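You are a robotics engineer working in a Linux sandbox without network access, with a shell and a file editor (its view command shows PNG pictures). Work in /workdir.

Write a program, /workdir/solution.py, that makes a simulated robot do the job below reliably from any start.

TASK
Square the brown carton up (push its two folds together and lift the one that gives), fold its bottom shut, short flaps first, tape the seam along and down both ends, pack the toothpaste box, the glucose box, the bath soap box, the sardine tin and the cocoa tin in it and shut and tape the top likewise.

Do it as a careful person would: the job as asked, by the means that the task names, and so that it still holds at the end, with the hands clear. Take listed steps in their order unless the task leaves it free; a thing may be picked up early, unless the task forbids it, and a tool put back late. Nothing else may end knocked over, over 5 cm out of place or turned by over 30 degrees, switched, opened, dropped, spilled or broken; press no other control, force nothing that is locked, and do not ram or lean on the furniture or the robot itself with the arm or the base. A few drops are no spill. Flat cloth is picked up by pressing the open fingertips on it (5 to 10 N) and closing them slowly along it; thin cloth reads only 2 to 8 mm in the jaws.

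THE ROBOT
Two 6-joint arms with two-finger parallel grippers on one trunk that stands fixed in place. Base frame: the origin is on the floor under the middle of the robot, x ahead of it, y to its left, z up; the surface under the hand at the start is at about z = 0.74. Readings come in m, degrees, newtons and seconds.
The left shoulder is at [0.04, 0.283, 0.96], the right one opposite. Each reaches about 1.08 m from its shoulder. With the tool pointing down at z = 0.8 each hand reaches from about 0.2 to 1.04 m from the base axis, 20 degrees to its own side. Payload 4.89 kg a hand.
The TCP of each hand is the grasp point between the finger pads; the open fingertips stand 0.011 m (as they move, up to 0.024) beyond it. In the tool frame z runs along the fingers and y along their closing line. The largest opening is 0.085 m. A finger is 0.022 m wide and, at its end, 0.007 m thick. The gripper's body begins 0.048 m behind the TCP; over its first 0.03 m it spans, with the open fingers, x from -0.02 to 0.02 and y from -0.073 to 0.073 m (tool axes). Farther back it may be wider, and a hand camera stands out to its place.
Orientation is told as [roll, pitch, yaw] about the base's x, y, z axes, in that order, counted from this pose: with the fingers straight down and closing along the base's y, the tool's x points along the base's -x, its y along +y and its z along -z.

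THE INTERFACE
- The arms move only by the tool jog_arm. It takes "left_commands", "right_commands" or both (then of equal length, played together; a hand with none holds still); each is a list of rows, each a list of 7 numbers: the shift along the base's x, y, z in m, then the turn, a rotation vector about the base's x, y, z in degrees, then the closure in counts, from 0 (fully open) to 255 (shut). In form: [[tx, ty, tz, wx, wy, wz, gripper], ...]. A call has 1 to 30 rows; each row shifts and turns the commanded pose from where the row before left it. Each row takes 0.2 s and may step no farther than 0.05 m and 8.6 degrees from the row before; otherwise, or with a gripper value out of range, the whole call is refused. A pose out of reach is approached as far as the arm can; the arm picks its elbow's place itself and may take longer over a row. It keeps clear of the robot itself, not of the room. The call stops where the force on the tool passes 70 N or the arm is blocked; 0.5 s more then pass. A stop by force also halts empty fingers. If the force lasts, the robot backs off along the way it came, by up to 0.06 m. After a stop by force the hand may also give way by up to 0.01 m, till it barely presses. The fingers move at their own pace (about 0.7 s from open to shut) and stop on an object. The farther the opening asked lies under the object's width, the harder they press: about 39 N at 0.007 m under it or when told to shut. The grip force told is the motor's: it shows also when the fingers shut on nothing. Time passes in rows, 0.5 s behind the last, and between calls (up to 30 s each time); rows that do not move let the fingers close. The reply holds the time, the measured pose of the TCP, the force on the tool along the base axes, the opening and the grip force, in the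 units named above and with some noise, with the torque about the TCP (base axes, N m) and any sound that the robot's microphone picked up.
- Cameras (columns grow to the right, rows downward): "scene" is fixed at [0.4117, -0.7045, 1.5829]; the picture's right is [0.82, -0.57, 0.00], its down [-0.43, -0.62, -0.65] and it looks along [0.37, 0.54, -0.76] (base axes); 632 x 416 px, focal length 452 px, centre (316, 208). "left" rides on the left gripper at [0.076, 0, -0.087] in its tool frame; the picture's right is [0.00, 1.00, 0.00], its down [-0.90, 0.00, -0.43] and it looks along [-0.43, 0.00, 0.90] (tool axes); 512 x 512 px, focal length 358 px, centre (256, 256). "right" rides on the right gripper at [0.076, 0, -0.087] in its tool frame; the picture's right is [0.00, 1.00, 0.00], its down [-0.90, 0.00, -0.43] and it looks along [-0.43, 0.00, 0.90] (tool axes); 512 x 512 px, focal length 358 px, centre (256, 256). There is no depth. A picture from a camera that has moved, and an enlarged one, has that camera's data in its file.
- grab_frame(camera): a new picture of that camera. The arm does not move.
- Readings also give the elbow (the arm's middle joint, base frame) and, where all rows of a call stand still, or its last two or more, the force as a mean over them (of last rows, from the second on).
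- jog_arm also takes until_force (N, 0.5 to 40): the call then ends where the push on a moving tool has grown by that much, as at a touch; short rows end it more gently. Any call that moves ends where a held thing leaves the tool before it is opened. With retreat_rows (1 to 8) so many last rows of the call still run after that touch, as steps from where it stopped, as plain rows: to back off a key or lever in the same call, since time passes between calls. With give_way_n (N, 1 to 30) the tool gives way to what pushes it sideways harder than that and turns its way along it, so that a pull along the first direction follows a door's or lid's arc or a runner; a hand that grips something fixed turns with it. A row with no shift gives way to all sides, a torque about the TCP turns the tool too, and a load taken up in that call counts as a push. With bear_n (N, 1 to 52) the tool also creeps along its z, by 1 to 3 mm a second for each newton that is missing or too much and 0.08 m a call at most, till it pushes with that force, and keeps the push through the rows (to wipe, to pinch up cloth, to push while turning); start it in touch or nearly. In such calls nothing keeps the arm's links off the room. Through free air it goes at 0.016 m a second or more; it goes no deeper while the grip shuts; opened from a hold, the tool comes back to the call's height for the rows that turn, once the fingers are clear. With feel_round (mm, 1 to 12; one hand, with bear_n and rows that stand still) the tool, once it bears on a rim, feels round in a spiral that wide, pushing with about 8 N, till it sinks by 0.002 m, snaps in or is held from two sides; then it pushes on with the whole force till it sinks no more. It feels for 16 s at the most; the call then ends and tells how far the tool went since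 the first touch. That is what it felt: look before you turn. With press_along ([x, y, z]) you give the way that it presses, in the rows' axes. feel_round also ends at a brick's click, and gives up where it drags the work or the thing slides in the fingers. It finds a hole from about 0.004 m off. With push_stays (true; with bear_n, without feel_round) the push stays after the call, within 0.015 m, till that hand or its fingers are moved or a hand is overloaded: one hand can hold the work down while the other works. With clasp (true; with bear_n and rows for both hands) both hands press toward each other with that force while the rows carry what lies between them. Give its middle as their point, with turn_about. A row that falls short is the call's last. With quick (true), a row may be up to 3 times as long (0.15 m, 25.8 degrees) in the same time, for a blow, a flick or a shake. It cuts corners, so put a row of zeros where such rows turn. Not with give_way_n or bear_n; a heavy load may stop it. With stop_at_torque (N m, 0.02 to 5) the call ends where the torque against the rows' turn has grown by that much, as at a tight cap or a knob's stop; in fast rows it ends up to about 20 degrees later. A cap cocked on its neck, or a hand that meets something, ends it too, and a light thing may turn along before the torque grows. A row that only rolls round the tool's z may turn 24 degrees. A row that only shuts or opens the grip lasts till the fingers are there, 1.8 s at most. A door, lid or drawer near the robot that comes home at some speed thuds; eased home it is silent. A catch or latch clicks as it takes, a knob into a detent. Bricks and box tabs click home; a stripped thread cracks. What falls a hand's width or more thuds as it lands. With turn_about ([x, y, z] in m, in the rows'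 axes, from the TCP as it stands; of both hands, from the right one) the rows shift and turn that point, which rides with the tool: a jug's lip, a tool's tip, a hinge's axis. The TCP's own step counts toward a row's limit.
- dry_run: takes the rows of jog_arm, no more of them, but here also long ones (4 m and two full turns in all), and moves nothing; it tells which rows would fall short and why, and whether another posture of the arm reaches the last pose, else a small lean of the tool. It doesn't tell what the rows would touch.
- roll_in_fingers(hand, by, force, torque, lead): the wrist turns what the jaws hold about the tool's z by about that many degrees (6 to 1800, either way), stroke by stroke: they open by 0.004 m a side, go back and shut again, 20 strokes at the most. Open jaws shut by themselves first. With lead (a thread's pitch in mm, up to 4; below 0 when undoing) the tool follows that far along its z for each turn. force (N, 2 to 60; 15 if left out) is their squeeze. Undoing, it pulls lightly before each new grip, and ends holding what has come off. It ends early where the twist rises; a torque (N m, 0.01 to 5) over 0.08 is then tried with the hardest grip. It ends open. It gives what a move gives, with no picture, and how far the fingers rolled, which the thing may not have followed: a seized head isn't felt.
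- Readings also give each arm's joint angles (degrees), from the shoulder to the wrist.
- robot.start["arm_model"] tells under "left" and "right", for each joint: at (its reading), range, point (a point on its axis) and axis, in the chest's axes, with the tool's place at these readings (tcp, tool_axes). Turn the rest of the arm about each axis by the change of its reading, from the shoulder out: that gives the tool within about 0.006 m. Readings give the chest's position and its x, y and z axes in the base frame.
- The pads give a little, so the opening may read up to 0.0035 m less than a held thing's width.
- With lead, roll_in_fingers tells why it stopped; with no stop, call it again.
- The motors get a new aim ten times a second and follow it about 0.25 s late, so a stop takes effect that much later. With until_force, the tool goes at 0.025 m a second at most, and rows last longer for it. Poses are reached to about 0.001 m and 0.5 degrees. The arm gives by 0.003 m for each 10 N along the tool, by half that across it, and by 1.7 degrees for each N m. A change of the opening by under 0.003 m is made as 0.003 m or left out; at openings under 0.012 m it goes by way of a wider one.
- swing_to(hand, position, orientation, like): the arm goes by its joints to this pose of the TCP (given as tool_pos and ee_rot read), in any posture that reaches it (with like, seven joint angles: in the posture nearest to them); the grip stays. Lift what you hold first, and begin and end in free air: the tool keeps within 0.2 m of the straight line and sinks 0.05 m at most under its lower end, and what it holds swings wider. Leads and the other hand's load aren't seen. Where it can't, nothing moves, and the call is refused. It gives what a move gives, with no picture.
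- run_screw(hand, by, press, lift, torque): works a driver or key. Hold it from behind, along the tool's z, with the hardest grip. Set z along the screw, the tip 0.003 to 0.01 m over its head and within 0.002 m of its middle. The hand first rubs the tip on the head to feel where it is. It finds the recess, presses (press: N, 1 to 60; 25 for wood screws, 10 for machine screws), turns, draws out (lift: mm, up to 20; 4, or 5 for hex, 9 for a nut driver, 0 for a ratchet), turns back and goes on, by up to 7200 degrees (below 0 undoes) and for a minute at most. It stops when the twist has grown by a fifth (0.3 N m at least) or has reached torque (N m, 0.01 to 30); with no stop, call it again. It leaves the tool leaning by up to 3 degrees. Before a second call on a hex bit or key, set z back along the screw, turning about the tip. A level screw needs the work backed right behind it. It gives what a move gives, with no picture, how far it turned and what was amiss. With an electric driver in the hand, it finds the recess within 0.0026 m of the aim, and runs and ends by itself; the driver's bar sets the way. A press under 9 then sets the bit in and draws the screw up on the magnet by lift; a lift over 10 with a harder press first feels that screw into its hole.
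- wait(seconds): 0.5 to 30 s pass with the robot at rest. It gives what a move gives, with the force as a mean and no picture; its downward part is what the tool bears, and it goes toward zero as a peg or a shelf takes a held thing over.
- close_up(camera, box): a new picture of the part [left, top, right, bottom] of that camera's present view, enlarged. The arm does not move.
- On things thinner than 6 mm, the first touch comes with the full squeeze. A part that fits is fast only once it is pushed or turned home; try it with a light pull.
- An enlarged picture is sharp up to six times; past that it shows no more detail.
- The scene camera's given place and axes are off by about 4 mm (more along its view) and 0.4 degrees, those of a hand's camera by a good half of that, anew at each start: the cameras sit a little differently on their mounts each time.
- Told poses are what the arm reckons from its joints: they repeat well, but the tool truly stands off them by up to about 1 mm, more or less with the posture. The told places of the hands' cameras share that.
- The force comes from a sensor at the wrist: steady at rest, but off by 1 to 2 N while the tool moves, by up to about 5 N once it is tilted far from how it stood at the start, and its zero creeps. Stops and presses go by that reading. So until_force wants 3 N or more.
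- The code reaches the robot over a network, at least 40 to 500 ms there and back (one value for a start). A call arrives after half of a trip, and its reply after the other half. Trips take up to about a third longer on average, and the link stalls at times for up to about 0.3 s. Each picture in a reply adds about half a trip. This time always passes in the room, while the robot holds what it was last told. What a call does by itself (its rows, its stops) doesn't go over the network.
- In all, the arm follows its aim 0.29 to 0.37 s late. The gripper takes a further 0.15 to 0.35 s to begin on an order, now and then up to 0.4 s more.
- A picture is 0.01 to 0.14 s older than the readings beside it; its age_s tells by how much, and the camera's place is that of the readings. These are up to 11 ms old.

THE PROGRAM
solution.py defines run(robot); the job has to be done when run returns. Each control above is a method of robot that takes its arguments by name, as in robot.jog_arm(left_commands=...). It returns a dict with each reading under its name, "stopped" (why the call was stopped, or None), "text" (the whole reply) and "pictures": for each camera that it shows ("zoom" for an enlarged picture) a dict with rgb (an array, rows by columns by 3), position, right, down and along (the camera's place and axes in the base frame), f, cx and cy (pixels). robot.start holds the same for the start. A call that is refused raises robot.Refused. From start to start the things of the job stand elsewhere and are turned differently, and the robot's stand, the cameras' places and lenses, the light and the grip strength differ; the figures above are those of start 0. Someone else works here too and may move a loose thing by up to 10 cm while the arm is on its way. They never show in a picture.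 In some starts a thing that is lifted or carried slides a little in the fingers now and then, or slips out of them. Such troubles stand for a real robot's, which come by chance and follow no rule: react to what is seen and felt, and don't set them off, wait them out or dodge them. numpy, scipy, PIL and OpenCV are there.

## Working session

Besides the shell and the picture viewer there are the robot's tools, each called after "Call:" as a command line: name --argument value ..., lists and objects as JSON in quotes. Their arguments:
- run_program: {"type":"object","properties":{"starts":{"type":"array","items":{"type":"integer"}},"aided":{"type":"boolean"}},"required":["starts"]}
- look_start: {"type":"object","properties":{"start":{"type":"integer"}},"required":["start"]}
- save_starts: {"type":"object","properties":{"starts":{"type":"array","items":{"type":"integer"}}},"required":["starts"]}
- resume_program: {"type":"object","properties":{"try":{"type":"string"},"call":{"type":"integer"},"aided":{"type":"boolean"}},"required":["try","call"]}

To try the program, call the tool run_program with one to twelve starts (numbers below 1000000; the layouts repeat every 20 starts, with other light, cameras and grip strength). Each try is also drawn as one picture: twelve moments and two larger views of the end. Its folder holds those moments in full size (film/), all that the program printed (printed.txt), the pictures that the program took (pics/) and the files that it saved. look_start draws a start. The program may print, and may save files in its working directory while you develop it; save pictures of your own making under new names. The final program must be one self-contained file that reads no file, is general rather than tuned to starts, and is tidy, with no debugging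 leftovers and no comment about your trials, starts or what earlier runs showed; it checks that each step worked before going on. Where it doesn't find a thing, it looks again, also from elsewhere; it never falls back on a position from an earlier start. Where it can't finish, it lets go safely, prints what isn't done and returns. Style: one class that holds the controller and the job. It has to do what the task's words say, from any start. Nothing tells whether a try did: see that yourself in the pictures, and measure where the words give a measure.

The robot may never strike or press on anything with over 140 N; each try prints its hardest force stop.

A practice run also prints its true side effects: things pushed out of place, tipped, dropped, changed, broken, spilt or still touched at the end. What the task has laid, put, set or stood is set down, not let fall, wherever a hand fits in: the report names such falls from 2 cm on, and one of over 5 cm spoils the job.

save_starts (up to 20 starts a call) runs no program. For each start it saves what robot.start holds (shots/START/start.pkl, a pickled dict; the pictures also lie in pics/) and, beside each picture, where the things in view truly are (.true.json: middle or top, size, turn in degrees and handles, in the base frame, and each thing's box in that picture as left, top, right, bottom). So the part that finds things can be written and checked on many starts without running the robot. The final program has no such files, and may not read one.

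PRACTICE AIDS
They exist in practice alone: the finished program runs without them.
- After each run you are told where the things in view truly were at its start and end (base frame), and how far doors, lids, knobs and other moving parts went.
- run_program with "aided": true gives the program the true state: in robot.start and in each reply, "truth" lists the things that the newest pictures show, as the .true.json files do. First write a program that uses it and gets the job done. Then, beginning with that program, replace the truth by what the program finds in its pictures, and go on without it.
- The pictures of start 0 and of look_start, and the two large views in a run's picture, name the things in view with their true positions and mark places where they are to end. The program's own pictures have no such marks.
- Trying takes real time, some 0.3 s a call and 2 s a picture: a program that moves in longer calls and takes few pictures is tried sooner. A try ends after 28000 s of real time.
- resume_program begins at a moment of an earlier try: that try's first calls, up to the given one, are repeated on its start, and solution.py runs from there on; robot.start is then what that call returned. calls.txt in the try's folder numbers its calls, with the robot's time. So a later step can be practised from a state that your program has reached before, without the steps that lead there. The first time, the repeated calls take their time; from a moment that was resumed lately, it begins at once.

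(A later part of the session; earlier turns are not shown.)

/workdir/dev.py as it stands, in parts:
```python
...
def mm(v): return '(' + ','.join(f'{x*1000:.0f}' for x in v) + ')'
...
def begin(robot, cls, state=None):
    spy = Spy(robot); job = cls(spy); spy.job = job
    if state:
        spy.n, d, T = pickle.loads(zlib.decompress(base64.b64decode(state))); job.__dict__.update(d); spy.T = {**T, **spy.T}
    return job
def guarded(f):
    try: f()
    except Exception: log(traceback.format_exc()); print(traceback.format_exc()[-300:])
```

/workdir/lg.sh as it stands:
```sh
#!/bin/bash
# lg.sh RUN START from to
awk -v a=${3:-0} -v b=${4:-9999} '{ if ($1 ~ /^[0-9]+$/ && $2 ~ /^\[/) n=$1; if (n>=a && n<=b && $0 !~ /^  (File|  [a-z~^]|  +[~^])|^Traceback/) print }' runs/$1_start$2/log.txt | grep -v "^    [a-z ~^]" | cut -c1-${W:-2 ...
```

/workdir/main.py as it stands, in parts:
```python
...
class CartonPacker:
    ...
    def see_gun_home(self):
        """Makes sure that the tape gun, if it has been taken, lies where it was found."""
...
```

```bash
cd /workdir; cat src/a_head.py; cat src/h_job.py src/z_run.py; cat res.py; cat x_drop.py; cat x_full.py
```

```text
"""Square up a flat carton, tape its bottom, pack five goods in it and tape its top.

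The carton's own axes are u (across the seam, away from the robot) and v (along the seam, to the left).
A place is (x, y, yaw) on the table. A tool pose is (position, rotation, opening).
"""
import contextlib
import re

import cv2
import numpy as np
from scipy import ndimage, optimize
from scipy.spatial import cKDTree
from scipy.spatial.transform import Rotation

X, Y, Z = np.eye(3)
TABLE = 0.74

# Robot
SIDE = {"left": 1, "right": -1}
ARM_BASE = {"left": np.array([0.06, 0.42]), "right": np.array([0.06, -0.42])}
SHOULDER_HEIGHT, ARM_LENGTH, WRIST_ASIDE, WRIST_LINK, TOOL_LENGTH = 0.96, 0.814, 0.1333, 0.0997, 0.242
LOWEST_HEADING = -205.0
OPEN, SHUT = 0.085, 0.0
PAD_MIDDLE = 0.014
TRAVEL_HEIGHT = 1.08
STIFFNESS = 3000.0
# Where a hand looks over the table from: x, height and lean
LOOKOUTS = ((0.45, 1.24, 0), (0.68, 1.2, 5), (0.54, 1.14, 0), (0.75, 1.12, 5))
LOOKOUT_Y = {"left": 0.11, "right": -0.45}
CAMERA_IN_TOOL = {"position": np.array([0.076, 0, -0.087]), "right": Y,
                  "down": np.array([-0.902, 0, -0.431]), "along": np.array([-0.431, 0, 0.902])}

# Carton: half sizes between the middles of the walls, and heights over the table
HALF_U, HALF_V, CARD = 0.087, 0.122, 0.0035
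FLAT_U, FLAT_V = 0.136, 0.205
HINGE = {"bottom": 0.187, "top": 0.104}
FLOOR, CEILING = 0.007, 0.098
HEIGHT = {"flat": 0.009, "lying": 0.177, "bottom open": 0.270, "bottom shut": 0.186,
          "lying taped": 0.177, "top open": 0.187, "top shut": 0.103}
WALL_MIDDLE = {"lying": 0.089, "bottom": 0.136, "top": 0.054}
SPRUNG_BACK = 43.0
WORK_YAW = 20.0

# Goods in packing order: size, u of the middle in the carton, and the v to try in turn
GOODS = {
    "toothpaste box": ((0.150, 0.040, 0.034), 0.0, (-0.026, 0.046)),
    "glucose box": ((0.095, 0.050, 0.040), 0.021, (0.046, -0.026)),
    "bath soap box": ((0.085, 0.052, 0.033), 0.021, (-0.024, 0.046, -0.046)),
    "sardine tin": ((0.104, 0.056, 0.027), 0.021, (0.047, -0.024, -0.046)),
    "cocoa tin": ((0.054, 0.054, 0.044), 0.0, (-0.084, -0.089, 0.0)),
}
ROUND = "cocoa tin"
HAND_U = 0.021
# Heights of a good's underside while it is carried
CARRY_HEIGHT, OVER_RIM = 0.062, 0.222

# Tape gun lying on its side: x runs from the handle to the roller, z up from the table
GUN = "tape gun"
GUN_GRIP = np.array([-0.036, -0.0145, 0.028])
GUN_END = np.array([-0.126, -0.0145, 0.028])
GUN_NOSE = np.array([0.155, -0.048, 0.0])
GUN_ROLLER = np.array([0.1415, -0.048, 0.029])
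GUN_HUB = np.array([0.0365, 0.011, 0.053])
GUN_PLATE = np.array([(-0.044, -0.031, 0), (-0.044, 0.025, 0), (0.062, 0.025, 0), (0.144, -0.047, 0), (0.137, -0.055, 0)])
GUN_MIDDLE = np.array([0.0, 0.0, 0.028])
# How the gun can rest, as roll, pitch and height of its middle: on its plate, upturned, and three ways on edge
GUN_POSTURES = ((0, 0, 0.028), (180, -4, 0.027), (-90, 50, 0.088), (-90, -21, 0.051), (90, -7, 0.043))
ROLLER_RADIUS, ROLL_RADIUS, HUB_RADIUS = 0.012, 0.054, 0.037
HANDLE_WIDTH, ROLL_WIDTH = 0.022, 0.054
TAPE_DOWN = 0.057
# The gun is carried nose down by this angle, so that its weight twists it less in the fingers
HANGING = 36.0


def turn(axis, degrees):
    return Rotation.from_rotvec(np.asarray(axis, float) * degrees, degrees=True).as_matrix()


def down(heading):
    """Tool rotation with the fingers straight down; at heading 0 the camera is on the robot's side."""
    return turn(Z, heading) @ np.diag([-1.0, 1.0, -1.0])


GUN_TO_TOOL = turn(Y, -25) @ down(180)


def wrap(degrees, period=360.0):
    return (degrees + period / 2) % period - period / 2


def lean_and_heading(rotation):
    """Splits a tool rotation into a level rotation vector and a heading that the wrist can turn to."""
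    axis = np.cross(-Z, rotation[:, 2])
    sine = np.linalg.norm(axis)
    lean = axis / max(sine, 1e-9) * np.degrees(np.arctan2(sine, -rotation[2, 2]))
    upright = turn(lean, -1.0) @ rotation
    heading = np.degrees(np.arctan2(-upright[1, 0], -upright[0, 0]))
    return np.array([lean[0], lean[1], (heading - LOWEST_HEADING) % 360 + LOWEST_HEADING])


def tip_length(opening):
    """How far the fingertips stand beyond the TCP."""
    return 0.011 + 0.0498 * (np.sqrt(1 - ((opening / 2 - 0.0045) / 0.0572) ** 2) - 0.747)


def touching(rotation, opening, point, normal, finger=0, gap=0.002):
    """The pose with one fingertip (1 or -1) or both (0) just off a surface at that point."""
    edges = (finger * opening / 2, finger * (opening / 2 + 0.007)) if finger else (-opening / 2, opening / 2)
    corners = np.array([[x, y, tip_length(opening)] for x in (-0.011, 0.011) for y in edges]) @ rotation.T
    middle = corners.mean(0)
    return point - middle + normal * (gap - ((corners - middle) @ normal).min()), rotation, opening


def shifted(pose, shift, opening=None):
    return pose[0] + shift, pose[1], pose[2] if opening is None else opening


def backed(pose, distance, opening=None):
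    return shifted(pose, -distance * pose[1][:, 2], opening)


def on_table(place, points):
    """Base coordinates of points given in the axes of a thing at that place."""
    return np.asarray(points, float) @ turn(Z, place[2]).T + [place[0], place[1], TABLE]


def rectangle(half_u, half_v, spacing=0.008):
    u = np.linspace(-half_u, half_u, int(2 * half_u / spacing) + 2)
    v = np.linspace(-half_v, half_v, int(2 * half_v / spacing) + 2)
    return np.array([(a, b, 0.0) for a in u for b in v if abs(a) == half_u or abs(b) == half_v])


def circle(centre, radius, count=24):
    angles = np.linspace(0, 2 * np.pi, count, endpoint=False)
    return np.asarray(centre, float) + radius * np.column_stack([np.cos(angles), np.sin(angles), 0 * angles])


def size_of(name, posture):
    """A good's length, width and height; in posture 1 it lies on its side."""
    length, width, height = GOODS[name][0]
    return (length, height, width) if posture else (length, width, height)


def resting(points, posture):
    """Where points of the tape gun are when it rests in that posture."""
    roll, pitch, height = GUN_POSTURES[posture]
    return (points - GUN_MIDDLE) @ (turn(Y, pitch) @ turn(X, roll)).T + height * Z


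def footprint(name, posture):
    """Points round a good or the tape gun, in its own axes."""
    if name == GUN:
        return resting(np.vstack([circle(GUN_HUB, ROLL_RADIUS), circle(GUN_ROLLER, ROLLER_RADIUS, 8),
                                  rectangle(0.07, 0.011) + [-0.085, -0.0145, 0], rectangle(0.03, 0.02) + [0.1, -0.03, 0]]), posture)
    length, width, _ = size_of(name, posture)
    return circle((0, 0, 0), width / 2) if name == ROUND and not posture else rectangle(length / 2, width / 2)


def room(points, place, half_u, half_v, middle_u=0.0):
    """Least distance from the points to a rectangle at that place; below 0 if one lies in it."""
    if not len(points):
        return 1.0
    cosine, sine = np.cos(np.radians(place[2])), np.sin(np.radians(place[2]))
    x, y = points[:, 0] - place[0], points[:, 1] - place[1]
    u, v = np.abs(cosine * x + sine * y - middle_u) - half_u, np.abs(cosine * y - sine * x) - half_v
    return (np.hypot(np.maximum(u, 0), np.maximum(v, 0)) + np.minimum(np.maximum(u, v), 0)).min()


def reach(hand, point):
    return np.linalg.norm(np.asarray(point)[:2] - ARM_BASE[hand])


def bearing(hand, wrist):
    """The direction in which an arm points when its wrist is over that point."""
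    x, y = wrist[:2] - ARM_BASE[hand]
    return np.degrees(np.arctan2(y, x) + SIDE[hand] * np.arcsin(min(1.0, WRIST_ASIDE / np.hypot(x, y))))


def overreach(hand, pose):
    """How far a pose lies beyond the arm's reach; below 0 if it lies within."""
    wrist = backed(pose, TOOL_LENGTH)[0]
    aside = -SIDE[hand] * turn(Z, bearing(hand, wrist)) @ Y
    link = SIDE[hand] * np.cross(aside, pose[1][:, 2])
    forearm_end = wrist - WRIST_LINK * link / np.linalg.norm(link) - WRIST_ASIDE * aside
    return np.linalg.norm(forearm_end - [*ARM_BASE[hand], SHOULDER_HEIGHT]) - ARM_LENGTH


def within_reach(hand, pose):
    """The pose, drawn toward the shoulder as far as the arm needs."""
    while (excess := overreach(hand, pose)) > 0.0002:
        inward = [*ARM_BASE[hand], SHOULDER_HEIGHT] - backed(pose, TOOL_LENGTH)[0]
        pose = shifted(pose, excess * inward / np.linalg.norm(inward))
    return pose


def apart(first, second, period=180.0):
    """How far two places differ, with a turn counted at 0.1 m from the middle."""
    return np.hypot(*(first[:2] - second[:2])) + 0.1 * abs(np.radians(wrap(first[2] - second[2], period)))



    # ---------------------------------------------------------------- the job

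    def let_go(self, hands):
        """Sets down what these hands hold, loosens their fingers and draws them back and up."""
        for _ in range(3):
            self.move({hand: [self.aim[hand]] * 3 for hand in hands})
            self.taken = {hand: thing for hand, thing in self.taken.items() if self.width(hand) > 0.015}
            if not self.taken:
                break
            with contextlib.suppress(RuntimeError):
                if "right" in self.taken:
                    self.return_gun(guard=25)
                else:
                    self.put_back()
        for hand in self.taken:
            self.move({hand: [shifted(self.aim[hand], (TABLE - self.aim[hand][0][2]) * Z)]}, guard=5)
        self.taken = {}
        loose = {hand: shifted(self.aim[hand], 0, min(OPEN, self.width(hand) + 0.012)) for hand in hands}
        self.move({hand: [pose] for hand, pose in loose.items()})
        self.fly({hand: [backed(pose, 0.04), shifted(backed(pose, 0.04), Z * np.clip(1.0 - pose[0][2], 0.0, 0.2))]
                  for hand, pose in loose.items()}, step=0.03)

    def succeeds(self, step, *arguments, hands=tuple(SIDE)):
        """Runs a step; after a mishap the hands let go, so that it can be tried again."""
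        try:
            step(*arguments)
        except RuntimeError as mishap:
            print(f"Mishap: {mishap}")
            self.let_go(hands)
            return False
        return True

    def square_carton(self):
        for attempt in range(6):
            lookouts = LOOKOUTS[:2] if attempt % 2 == 0 else LOOKOUTS
            if self.succeeds(self.survey, lookouts) and self.succeeds(self.make_room, 0.004 * attempt):
                self.succeeds(self.square_up)
                self.find_carton("lying", "flat")
                if self.stage == "lying":
                    return
        raise RuntimeError("the carton is still flat")

    def turn_carton(self, *stages):
        """Tips the carton over to each of these stages in turn."""
        for stage in stages:
            before = self.stage
            for _ in range(3):
                self.find_carton(*((stage, before) if self.succeeds(self.tip_over, stage) else (before, stage)))
                if self.stage == stage:
                    break
            else:
                raise RuntimeError("the carton does not turn over")

    def pack(self):
        """Packs the goods in their order; one that the others hem in, or that keeps failing, waits till later."""
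        def trouble(name):
            hemmed_in = not self.choose_grasp(name, self.places[name]) and self.free_place(name, [], straight=True) is None
            return tried.count(name) // 3 + hemmed_in

        tried = []
        while outside := [name for name in GOODS if name in self.places]:
            if len(tried) == 3 * len(GOODS):
                raise RuntimeError(f"still outside are the {', the '.join(outside)}")
            name = min(outside, key=trouble)
            tried.append(name)
            if not self.succeeds(self.put_in, name, hands=["left"]):
                self.find_carton("top open")
                if name in self.places:
                    self.seek(name, "left")

    def fold_and_tape(self, end):
        self.fold_flaps()
        if not self.flaps_shut(self.watch_carton(end + " shut", 0.18, self.hinge + 0.11)):
            raise RuntimeError("a long flap has sprung back")
        if not any(self.succeeds(self.ready_gun, hands=["right"]) for _ in range(4)):
            raise RuntimeError("the tape gun does not stay in the fingers")
        self.tape_seam()
        self.return_gun()

    def seal(self, end):
        self.hinge, self.creased = HINGE[end], set()
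        if end == "top":
            self.find_carton("top open")
        for _ in range(3):
            self.succeeds(self.fold_and_tape, end)
            if not self.succeeds(self.see_gun_home, hands=["right"]) and GUN not in self.places:
                raise RuntimeError("the tape gun is lost")
            views = self.find_carton(end + " shut", end + " open")
            if self.stage == end + " shut" and self.taped(views):
                return
        raise RuntimeError(f"the {end} shows no tape along its seam and down both ends")

    def run(self):
        steps = [("square the carton up", self.square_carton),
                 ("turn its bottom up", self.turn_carton, "bottom open"),
                 ("shut and tape the bottom", self.seal, "bottom"),
                 ("stand it upright", self.turn_carton, "lying taped", "top open"),
                 ("pack the goods", self.pack),
                 ("shut and tape the top", self.seal, "top"),
                 ("put the tape gun back", self.see_gun_home)]
        try:
            while steps:
                _, step, *arguments = steps[0]
                step(*arguments)
                steps.pop(0)
            print("The carton is packed and taped.")
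        except (RuntimeError, self.robot.Refused) as reason:
            print(f"Giving up: {reason}. Not done: {', '.join(step[0] for step in steps)}.")
            with contextlib.suppress(RuntimeError, self.robot.Refused):
                self.let_go(tuple(SIDE))
        with contextlib.suppress(RuntimeError, self.robot.Refused):
            self.park(*SIDE)
def run(robot):
    CartonPacker(robot).run()
# res.py rundir call -> layouts.py holding the job's state after that call
import sys,pickle,base64,zlib,numpy as np,glob
D=glob.glob(f'runs/{sys.argv[1]}*')[0]; n=int(sys.argv[2]); f=open(D+'/states.pkl','rb')
while True:
    k,d,T=pickle.load(f)
    if k==n: break
d['fixed']=np.load(D+'/fixed.npy')
open('layouts.py','w').write('STATE = %r\n'%base64.b64encode(zlib.compress(pickle.dumps((k,d,T)))).decode())
print(D,k); print([l for l in open(D+'/calls.txt') if l.split()[0].rstrip(':.')==str(n)][:1])
def run(robot):
    job = begin(robot, Aided, STATE)
    job.posture = dict.fromkeys([GUN, *GOODS], 0); job.places.pop(GUN, 0)
    def state():
        t = job.robot.now.get('red tape gun'); return (f" G{mm(t['centre'])}y{t['yaw']}t{t['tilt']}" if t else '')
    job.robot.state = state
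    def go():
        first = True
        for k in DROPS:
            if not first: job.ready_gun()
            over = job.roller_pose(-HALF_V - 0.04, 0.05, 100); turning = (job.gun_turning_place(), job.roller_pose(0, 0, 142)[1], SHUT)
            way = {'left': [], 'mid': [job.roller_pose(0, .05, 82)], 'over': [over], 'turn': [over, turning], 'ready': [over, turning, job.roller_pose(-HALF_V - 0.04, -TAPE_DOWN, 142)]}[k]
            if first and k != 'left': way = [shifted(job.aim['right'], .1 * Z)] + way
            if not first: way = {'ready': [], 'turn': [turning], 'over': [over], 'mid': [over, job.roller_pose(0, .05, 82)]}[k]
            first = False
            if way: job.move({'right': way})
            job.set_opening('right', .05); job.robot.wait(seconds=2); job.let_go(['right'])
            log('DROP', k)
            job.see_gun_home()
    guarded(go)
DROPS = ['over', 'mid']
def run(robot):
    guarded(begin(robot, Aided).run)
```

```bash
cd /workdir; OMP_NUM_THREADS=1 timeout 550 python3 tmp/n3.py 10 2>&1 | tail -30
```

```text
200 drawn 83 bad 3
0 bottom P0 [ 1.07 -0.62 46.54] ('draw',) the right hand has no room to draw a thing along {}
8 top P4 [  1.04  -0.6  -26.18] ('draw',) the right hand has no room to draw a thing along {}
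19 top P0 [  0.7   -0.44 -33.02] ('draw',)  {'return_gun j6': 0}
```

```bash
cd /workdir; cat > x_home.py <<'E'
def run(robot):
    job = begin(robot, Aided, STATE)
    def state():
        t = job.robot.now.get('red tape gun'); return (f" G{mm(t['centre'])}y{t['yaw']}t{t['tilt']}" if t else '')
    job.robot.state = state
    guarded(lambda: job.see_gun_home())
E
python3 res.py 042_start97 146; ./mk.sh x_home.py; sed -n 140,150p runs/042_start97*/calls.txt | cut -c1-200; cat mk.sh; ls src; cat src/y_*.py 2>/dev/null | head -5; ls *.py
```

```text
runs/042_start97 146
['146 299.9 s jog_arm\n']
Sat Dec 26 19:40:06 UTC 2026
140 282.8 s jog_arm
141 285.8 s jog_arm
142 292.9 s jog_arm
143 294.7 s jog_arm
144 296.4 s jog_arm
145 298.3 s jog_arm
146 299.9 s jog_arm
147 304.6 s jog_arm
148 305.1 s grab_frame
149 309.6 s jog_arm
150 310.1 s grab_frame
#!/bin/bash
# ./mk.sh [extra files]  -> solution.py ; without arguments the final program
cat src/[a-h]_*.py > main.py
if [ $# -eq 0 ]; then cat main.py src/z_run.py > solution.py; else cat main.py layouts.py dev.py "$@" > solution.py; fi
python3 -m py_compile solution.py && date
a_head.py
b_vision.py
c_motion.py
d_look.py
e_carton.py
f_tape.py
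g_goods.py
h_job.py
z_run.py
data.py
dev.py
e1.py
e10.py
e11.py
e12.py
e2.py
e3.py
e4.py
e5.py
e6.py
e7.py
e8.py
e9.py
flaps.py
gaps.py
geo.py
ik.py
kin.py
layouts.py
lib.py
main.py
mock.py
mock2.py
mont.py
res.py
rundata.py
solution.py
sub.py
vis.py
x_cut.py
x_drop.py
x_full.py
x_home.py
x_pack.py
x_res.py
x_seal.py
```

Call:
resume_program --try "runs/042_start97" --call 146 --aided true

```text
start 97: the program ran to its end; ended at 454 s after 57 calls; force stops 0; side effects: none; picture: runs/043_start97/film.png
truly, at the start (base frame, m): brown carton middle [0.584, -0.087, 0.742], turned -91.0 degrees; toothpaste box middle [0.756, 0.055, 0.757], turned -70.0 degrees; brown carton inside top [0.539, -0.086, 0.828], turned -91.0 degrees; glucose box middle [0.579, 0.28, 0.76], turned -14.0 degrees; bath soap box middle [0.445, 0.214, 0.756], turned -70.0 degrees; sardine tin middle [0.61, 0.103, 0.753], turned 35.0 degrees; cocoa tin middle [0.456, 0.091, 0.762], turned -26.0 degrees; brown carton back top flap middle [0.675, -0.259, 0.752], turned to 0.0 degrees (shut 90.0, open 0.0); brown carton right top flap middle [0.67, -0.294, 0.745], turned to -0.0 degrees (shut 90.0, open 0.0); brown carton back wall middle [0.581, -0.257, 0.752], turned to 178.0 degrees (shut 90.0, open 0.0); brown carton right wall middle [0.581, -0.292, 0.745], turned to 2.0 degrees (shut 90.0, open 0.0); brown carton front top flap middle [0.678, -0.089, 0.742], turned to 0.0 degrees (shut 90.0, open 0.0); carton leaflet middle [0.944, -0.168, 0.873], turned -88.0 degrees; brown carton left top flap middle [0.674, -0.054, 0.749], turned to 0.0 degrees (shut 90.0, open 0.0); brown carton back bottom flap middle [0.487, -0.255, 0.752], turned to 0.0 degrees (shut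 90.0, open 0.0); brown carton left wall middle [0.585, -0.052, 0.749], turned to 2.0 degrees (shut 90.0, open 0.0)
truly, at the end (base frame, m): brown carton middle [0.503, -0.242, 0.876], turned -69.0 degrees; toothpaste box middle [0.756, 0.055, 0.757], turned -70.0 degrees; brown carton inside top [0.584, -0.211, 0.921], turned -69.0 degrees; glucose box middle [0.579, 0.28, 0.76], turned -14.0 degrees; bath soap box middle [0.445, 0.214, 0.756], turned -70.0 degrees; sardine tin middle [0.61, 0.103, 0.753], turned 35.0 degrees; cocoa tin middle [0.456, 0.091, 0.762], turned -26.0 degrees; red tape gun middle [0.588, -0.562, 0.769], turned -3.0 degrees; brown carton right wall middle [0.627, -0.325, 0.876], turned to 90.0 degrees (shut 90.0, open 0.0); brown carton right top flap middle [0.627, -0.325, 0.787], turned to -0.0 degrees (shut 90.0, open 0.0); brown carton right bottom flap middle [0.612, -0.285, 0.923], turned to 89.9 degrees (shut 90.0, open 0.0); brown carton front bottom flap middle [0.543, -0.227, 0.927], turned to 90.1 degrees (shut 90.0, open 0.0); brown carton front top flap middle [0.502, -0.243, 0.783], turned to -0.9 degrees (shut 90.0, open 0.0); brown carton back bottom flap middle [0.624, -0.195, 0.927], turned to 90.1 degrees (shut 90.0, open 0.0); brown carton left wall middle [0.54, -0.097, 0.876], turned to 90.0 degrees (shut 90.0, open 0.0); brown carton left bottom flap middle [0.556, -0.138, 0.923], turned to 89.9 degrees (shut 90.0, open 0.0)
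truly, parts that move: brown carton back top flap turns from 90 (shut) to 0 (open) degrees: 0 at the start, 0 to 2.4 on the way, 1.6 at the end; brown carton right top flap turns from 90 (shut) to 0 (open) degrees: -0 at the start, -0 to -0 on the way, -0 at the end; brown carton back wall turns from 90 (shut) to 0 (open) degrees: 178 at the start, 45 to 178 on the way, 90 at the end; brown carton right wall turns from 90 (shut) to 0 (open) degrees: 2 at the start, 2 to 135 on the way, 90 at the end; brown carton front top flap turns from 90 (shut) to 0 (open) degrees: 0 at the start, -1 to 0.4 on the way, -0.9 at the end; brown carton left top flap turns from 90 (shut) to 0 (open) degrees: 0 at the start, 0 to 0 on the way, -0 at the end; brown carton back bottom flap turns from 90 (shut) to 0 (open) degrees: 0 at the start, -0.5 to 90.3 on the way, 90.1 at the end; brown carton left wall turns from 90 (shut) to 0 (open) degrees: 2 at the start, 2 to 135 on the way, 90 at the end
Mishap: stopped in row 15 (right hand): the held thing left the tool; the commanded pose is now the measured one
```

```bash
cd /workdir; cat lg2.sh; W=170 ./lg.sh 043 97 0 300 | head -90
```

```text
#!/bin/bash
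# lg2.sh RUN START from to : short log of the right hand, by call number
awk -v a=$3 -v b=$4 '/^[0-9]/{n=$1} n>=a&&n<=b' runs/$1_start$2/log.txt | grep -v "press:" | sed -E 's/ L\([^)]*\) F\([^)]*\) w[0-9]+//; s/ F\([^)]*\)//; s/ [a-z]{2,3}=-?[0-9]+//g; s/ C\(.*$//; s/right hand out of reach, approached as far as the arm can//; s/\(1 is at the shoulder\)//' | cut -c1-${W:-150}
147 [305] look_over:541 R(451,-450,1241) F(-0.4,-0.8,-0.2) w85  
   thing tape gun [  0.913   -0.483  108.9651] P1 q0.78 (-1,7,-0) on
149 [309] look_over:541 R(679,-449,1199) F(-0.7,-0.7,-0.2) w85  
   thing tape gun [  0.9131  -0.4845 108.349 ] P1 q0.75 (-1,5,-1) on
151 [313] look_over:541 R(540,-449,1140) F(-0.6,-0.4,0.1) w85  
   thing tape gun [  0.9132  -0.4838 108.7591] P1 q0.72 (-1,6,-0) on
153 [318] look_over:541 R(750,-450,1120) F(-0.5,-0.7,0.0) w85   G(914,-490,767)y109.0t176
   thing tape gun [  0.913   -0.4839 108.4003] P1 q0.76 (-1,6,-1) on
155 [323] draw:1277 R(852,-498,938) F(1.6,0.7,-1.2) w0   G(914,-490,767)y109.0t176
156 [329] draw:1278 R(908,-450,831) F(2.0,0.5,-0.9) w0   G(914,-490,767)y109.0t176
157 [331] press:520 R(908,-451,828) F(2.2,0.2,-0.6) w0   G(914,-490,767)y109.0t176
158 [332] press:520 R(908,-450,826) F(2.5,0.6,-0.5) w0   G(914,-490,767)y109.0t176
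159 [333] press:520 R(908,-450,825) F(1.7,1.3,2.6) w0   G(914,-490,767)y109.0t176
160 [334] press:520 R(908,-450,825) F(3.0,1.1,2.9) w0   G(914,-490,767)y109.0t176
161 [336] press:520 R(908,-450,825) F(1.7,3.1,7.9) w0   G(914,-490,767)y109.0t177
162 [343] draw:1281 R(589,-592,825) F(5.8,0.7,10.1) w0   G(601,-632,769)y113.0t176
163 [344] draw:1281 R(556,-606,825) F(6.7,0.4,11.3) w0   G(569,-646,769)y114.0t176
164 [346] withdraw:1286 R(524,-632,928) F(2.2,0.6,-1.6) w0   G(570,-647,767)y114.0t176
165 [350] look_over:541 R(450,-450,1240) F(-0.4,-0.5,-0.4) w85  
   thing tape gun [  0.5688  -0.6435 113.1134] P1 q0.75 (-1,3,-1) on
167 [355] look_over:541 R(680,-450,1200) F(-0.8,-0.9,0.5) w85  
   thing tape gun [  0.5677  -0.6439 111.8217] P1 q0.71 (-2,3,-2) on
169 [359] look_over:541 R(540,-450,1140) F(-0.8,-0.1,-0.7) w85   G(570,-647,767)y114.0t176
   thing tape gun [  0.5685  -0.644  112.8696] P1 q0.73 (-2,3,-1) on
171 [363] look_over:541 R(750,-449,1121) F(-1.1,-0.4,-0.1) w85   G(570,-647,767)y114.0t176
   thing tape gun [  0.5671  -0.6456 111.9975] P1 q0.35 (-3,1,-2) on
173 [369] approach_gun:914 R(599,-677,901) F(-0.4,-1.0,0.1) w61   G(570,-647,767)y114.0t176
   thing tape gun [  0.5675  -0.6432 112.9687] P1 q0.81 (-2,4,-1) on
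175 [373] turn_gun_over:962 R(605,-769,847) F(0.1,-0.4,-0.2) w51   G(570,-647,767)y114.0t176
176 [377] grip_gun:928 R(605,-768,776) F(-0.1,-0.3,0.6) w51   G(570,-647,767)y114.0t176
177 [379] grip_gun:930 R(605,-768,776) F(-0.5,-0.6,0.3) w22 M0.14 g24   G(572,-646,767)y113.0t176
178 [386] turn_gun_over:965 R(662,-670,1063) F(0.8,0.0,-5.2) w22 M0.27 g25   G(622,-649,937)y174.0t118
179 [390] turn_gun_over:965 R(676,-643,1049) F(1.2,0.8,-3.3) w22 M0.38 g24   G(756,-603,950)y16.0t58
180 [395] turn_gun_over:966 R(676,-642,976) F(2.2,2.1,-3.4) w22 M0.33 g25 STOP row 3 (right hand): the force on the tool changed by as much as    G(757,-602,879)y16.0t57
181 [401] turn_gun_over:971 R(583,-667,785) F(1.1,-0.1,-1.0) w22 M0.32 g25   G(705,-618,770)y15.0t1
182 [402] turn_gun_over:973 R(584,-667,784) F(1.1,-0.2,-1.0) w51   G(705,-618,769)y15.0t0
183 [404] turn_gun_over:974 R(583,-667,883) F(1.3,0.9,-1.6) w51   G(705,-618,769)y15.0t0
184 [408] look_over:541 R(450,-450,1240) F(-0.6,-0.8,-0.9) w85  
   thing tape gun [ 0.7072 -0.6203 14.7437]  q1.00 (2,-2,-0) on
186 [415] approach_gun:914 R(671,-646,901) F(1.7,0.1,-0.7) w60   G(705,-618,769)y15.0t0
   thing tape gun [ 0.7059 -0.6168 15.527 ]  q0.99 (1,1,1) on
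188 [418] approach_gun:914 R(670,-642,900) F(1.4,0.1,-1.0) w60   G(705,-618,769)y15.0t0
   thing tape gun [ 0.7057 -0.6168 15.2888]  q0.99 (1,1,0) on
190 [420] take_gun:979 R(668,-642,821) F(1.1,0.5,-0.7) w60   G(705,-618,769)y15.0t0
191 [423] grip_gun:928 R(669,-642,781) F(1.6,0.8,-1.1) w60   G(705,-618,769)y15.0t0
192 [425] grip_gun:930 R(670,-642,781) F(2.2,-0.4,-0.9) w22 M0.19 g25   G(704,-615,769)y15.0t0
   hub [0.3 3.8 1.1] sag 0.0
194 [428] take_gun:988 R(729,-626,904) F(-1.8,-0.7,-3.9) w22 M0.09 g24   G(749,-602,870)y15.0t36
   hub [0.3 4.6 2.4] sag 0.0
196 [433] return_gun:1024 R(560,-567,823) F(0.5,-0.2,-1.0) w0 STOP row 15 (right hand): the held thing left the tool; the commanded   G(588,-562,769)y-3.0t0
   MISHAP RuntimeError('stopped in row 15 (right hand): the held thing left the tool; the commanded pose is now the measured one')
197 [435] let_go:1401 R(560,-567,823) F(0.6,-0.3,-1.3) w0   G(588,-562,769)y-3.0t0
198 [437] let_go:1414 R(560,-567,823) F(0.9,-0.7,-1.4) w11   G(588,-562,769)y-3.0t0
199 [439] let_go:1415 R(548,-567,1039) F(0.3,-0.1,-1.3) w11   G(588,-562,769)y-3.0t0
200 [445] look_over:541 R(451,-450,1240) F(-0.7,-0.6,-1.0) w85  
   thing tape gun [ 0.5893 -0.5648 -2.6335]  q0.99 (1,-3,0) on
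202 [453] approach_gun:914 R(546,-577,901) F(0.4,-0.4,-0.9) w61   G(588,-562,769)y-3.0t0
   thing tape gun [ 0.5891 -0.5609 -2.4188]  q0.99 (1,1,1) on
```

View /workdir/runs/043_start97/film.png

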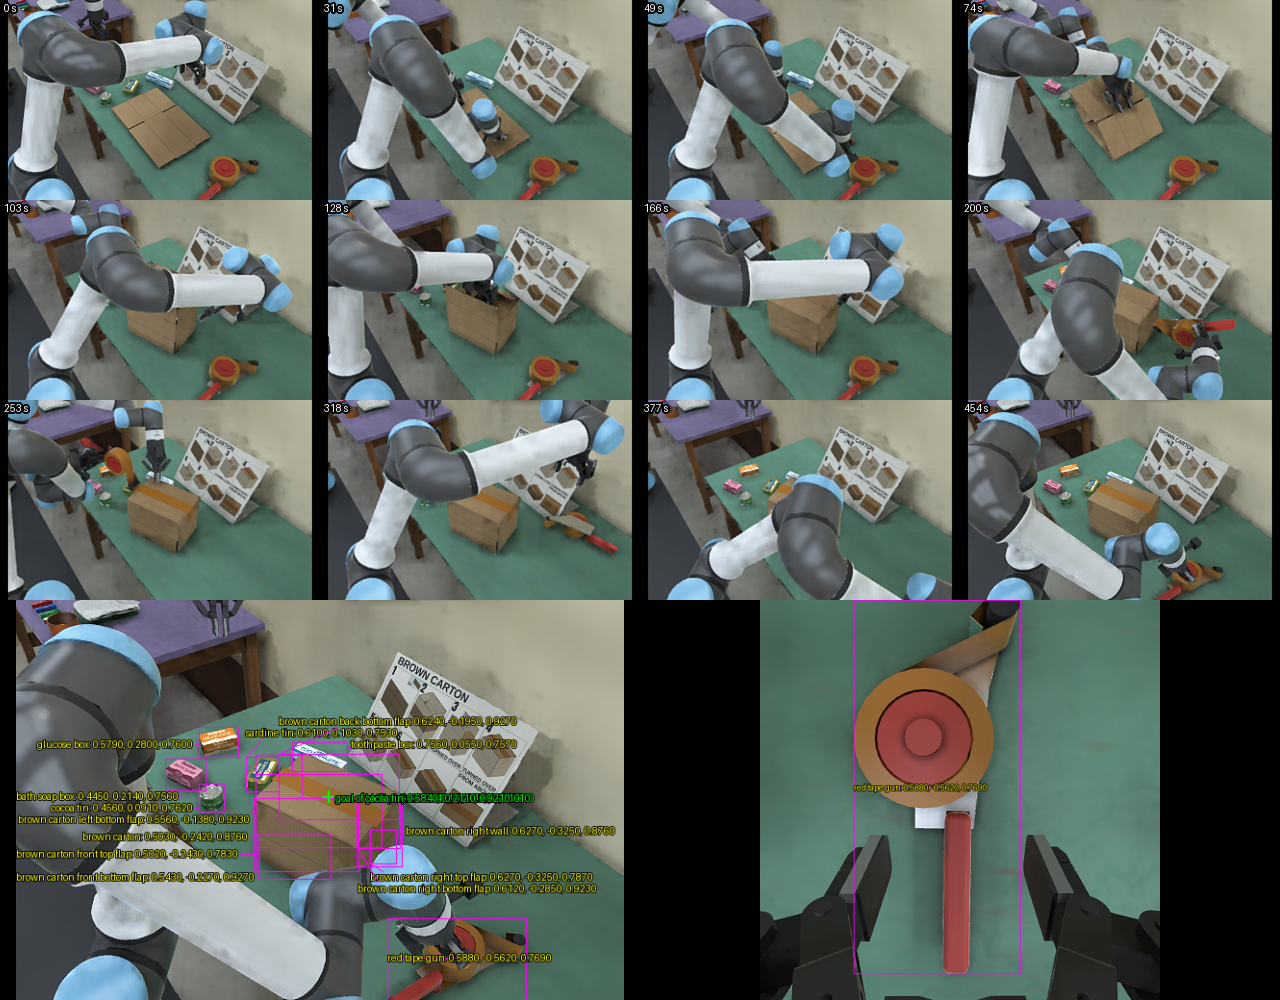

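```bash
cd /workdir; python3 res.py 042_start98 193; ./mk.sh x_home.py; ./lg2.sh 042 98 186 198
```

```text
runs/042_start98 193
['193 327.6 s jog_arm\n']
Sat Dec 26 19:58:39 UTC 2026
187 [314] tape_seam:1061 R(505,6,1028) w22 M0.86 g43 ## heard: snap
188 [316] tape_seam:1065 R(498,26,1043) w22 M0.23 g43 
189 [319] tape_seam:1068 R(499,26,1043) w22 M0.22 g43 
190 [324] return_gun:988 R(674,-540,1036) w0 STOP row 21 (right hand): the held thing left the tool; the commanded 
   MISHAP RuntimeError('stopped in row 21 (right hand): the held thing left the tool; the commanded pose is now the measured one')
191 [325] let_go:1350 R(674,-540,1036) w0 
192 [326] let_go:1363 R(674,-540,1036) w11 
193 [328] let_go:1364 R(642,-563,1048) w11 
194 [331] look_over:532 R(450,-450,1241) w85 
   thing tape gun [  0.6959  -0.6026 102.5737] P3 q0.82 (2,-3,2) on
196 [334] look_over:532 R(681,-449,1198) w85 
   thing tape gun [  0.6958  -0.6011 101.4735] P3 q0.84 (2,-1,0) on
198 [337] look_over:532 R(540,-451,1140) w85 
   thing tape gun [  0.6957  -0.6024 102.4327] P3 q0.81 (2,-2,1) on
```

Call:
resume_program --try "runs/042_start98" --call 193 --aided true

```text
start 98: the program ran to its end; ended at 379 s after 21 calls; force stops 0; side effects: none; picture: runs/044_start98/film.png
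truly, at the start (base frame, m): brown carton middle [0.788, -0.21, 0.742], turned -102.0 degrees; toothpaste box middle [0.902, 0.034, 0.757], turned -9.0 degrees; brown carton inside top [0.744, -0.201, 0.828], turned -102.0 degrees; glucose box middle [0.73, -0.035, 0.76], turned -177.0 degrees; bath soap box middle [0.734, 0.127, 0.756], turned -163.0 degrees; sardine tin middle [0.582, 0.089, 0.753], turned -92.0 degrees; cocoa tin middle [0.613, -0.067, 0.762], turned 124.0 degrees; brown carton back bottom flap middle [0.66, -0.356, 0.752], turned to 0.0 degrees (shut 90.0, open 0.0); brown carton right bottom flap middle [0.656, -0.391, 0.745], turned to -0.0 degrees (shut 90.0, open 0.0); brown carton front bottom flap middle [0.696, -0.19, 0.742], turned to 0.0 degrees (shut 90.0, open 0.0); brown carton back wall middle [0.752, -0.376, 0.752], turned to 178.0 degrees (shut 90.0, open 0.0); brown carton left bottom flap middle [0.707, -0.157, 0.749], turned to 0.0 degrees (shut 90.0, open 0.0); brown carton left wall middle [0.795, -0.176, 0.749], turned to 2.0 degrees (shut 90.0, open 0.0); brown carton back top flap middle [0.843, -0.396, 0.752], turned to 0.0 degrees (shut 90.0, open 0.0)
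truly, at the end (base frame, m): brown carton middle [0.508, -0.202, 0.876], turned -74.0 degrees; toothpaste box middle [0.902, 0.034, 0.757], turned -9.0 degrees; brown carton inside top [0.591, -0.178, 0.921], turned -74.0 degrees; glucose box middle [0.86, 0.18, 0.76], turned -175.0 degrees; bath soap box middle [0.734, 0.127, 0.756], turned -163.0 degrees; sardine tin middle [0.582, 0.089, 0.753], turned -92.0 degrees; cocoa tin middle [0.62, 0.2, 0.762], turned 115.0 degrees; red tape gun middle [0.682, -0.681, 0.769], turned -1.0 degrees; brown carton left wall middle [0.557, -0.06, 0.876], turned to 90.2 degrees (shut 90.0, open 0.0); brown carton left bottom flap middle [0.569, -0.102, 0.923], turned to 89.9 degrees (shut 90.0, open 0.0); brown carton back bottom flap middle [0.633, -0.165, 0.927], turned to 90.2 degrees (shut 90.0, open 0.0); brown carton left top flap middle [0.557, -0.06, 0.787], turned to 0.0 degrees (shut 90.0, open 0.0)
truly, parts that move: brown carton back bottom flap turns from 90 (shut) to 0 (open) degrees: 0 at the start, -0.1 to 90.3 on the way, 90.2 at the end; brown carton right bottom flap turns from 90 (shut) to 0 (open) degrees: -0 at the start, -0 to 93.8 on the way, 89.9 at the end; brown carton front bottom flap turns from 90 (shut) to 0 (open) degrees: 0 at the start, -0.1 to 90.3 on the way, 90.2 at the end; brown carton back wall turns from 90 (shut) to 0 (open) degrees: 178 at the start, 45 to 178 on the way, 89.8 at the end; brown carton left bottom flap turns from 90 (shut) to 0 (open) degrees: 0 at the start, 0 to 94.9 on the way, 89.9 at the end; brown carton left wall turns from 90 (shut) to 0 (open) degrees: 2 at the start, 2 to 135 on the way, 90.2 at the end; brown carton back top flap turns from 90 (shut) to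 0 (open) degrees: 0 at the start, 0 to 1.6 on the way, 1.3 at the end; brown carton left top flap turns from 90 (shut) to 0 (open) degrees: 0 at the start, 0 to 0 on the way, 0 at the end
```

```bash
cd /workdir; W=170 ./lg.sh 044 98 0 300 | head -60; cat sm.sh
```

```text
194 [331] look_over:541 R(450,-450,1241) F(0.1,-0.4,-0.3) w85  
   thing tape gun [  0.6963  -0.6026 102.4793] P3 q0.82 (2,-3,1) on
196 [334] look_over:541 R(680,-450,1199) F(-0.2,-0.2,0.3) w85   G(694,-600,789)y101.0t90
   thing tape gun [  0.6959  -0.6012 101.5564] P3 q0.84 (2,-1,1) on
198 [337] look_over:541 R(540,-450,1140) F(0.1,-0.2,-0.3) w85   G(694,-600,789)y101.0t90
   thing tape gun [  0.6959  -0.6025 102.3424] P3 q0.82 (2,-2,1) on
200 [340] look_over:541 R(750,-450,1120) F(0.1,-0.2,0.3) w85   G(694,-600,789)y101.0t90
   thing tape gun [  0.6958  -0.6004 101.5062] P3 q0.90 (2,-0,1) on
202 [345] approach_gun:914 R(719,-639,1021) F(-0.5,0.3,0.9) w61   G(694,-600,789)y101.0t90
   thing tape gun [  0.6959  -0.6006 101.849 ] P3 q0.88 (2,-1,1) on
204 [347] tip_gun:945 R(685,-549,989) F(-0.1,-0.3,0.4) w85   G(694,-600,789)y101.0t90
205 [354] grip_gun:928 R(686,-549,838) F(-0.2,-0.5,-0.1) w85   G(694,-600,789)y101.0t90
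206 [356] grip_gun:930 R(686,-549,839) F(-0.2,-0.8,-0.1) w54   G(694,-599,789)y102.0t90
207 [361] tip_gun:947 R(732,-634,832) F(-2.1,0.5,-2.5) w54   G(673,-613,799)y0.0t46
208 [363] tip_gun:948 R(732,-634,832) F(-1.0,0.2,1.5) w85   G(674,-624,789)y-1.0t43
209 [364] tip_gun:949 R(745,-682,882) F(-1.7,0.7,1.4) w85   G(682,-681,769)y-1.0t0
210 [371] look_over:541 R(450,-450,1240) F(-0.1,-0.1,-0.2) w85  
211 [372] look_over:541 R(450,-450,1240) F(0.2,-0.5,-0.1) w85  
   thing tape gun [ 0.6842 -0.684  -0.8501]  q1.00 (2,-3,0) on
213 [379] approach_gun:914 R(642,-697,900) F(-0.5,-1.0,-1.4) w60   G(682,-681,769)y-1.0t0
   thing tape gun [ 0.6828 -0.6842 -0.1692]  q0.99 (1,-3,1) on
#!/bin/bash
# sm.sh RUN : short summary of each start's log
for d in runs/$1_start*; do echo "== $d"; grep -E "MISHAP|Traceback|out of reach|leant|thud|would meet" $d/log.txt | cut -c1-200 | head -12
grep -E "  tape \[" $d/log.txt | python3 -c "
import sys,re
for l in sys.stdin:
    g=[list(map(float,x.split())) for x in re.findall(r'\[(.*?)\]',l)]; print('   tape',min(g[0]),g[1][2:],g[2][2:],end='')
print()"
grep -E "^   hub" $d/log.txt | awk '{printf "%s ",$NF} END{print ""}'
grep -E "^      [a-z]" $d/log.txt | tail -5 | tr -s ' ' | tr '\n' ';' | cut -c1-330; echo; done
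```

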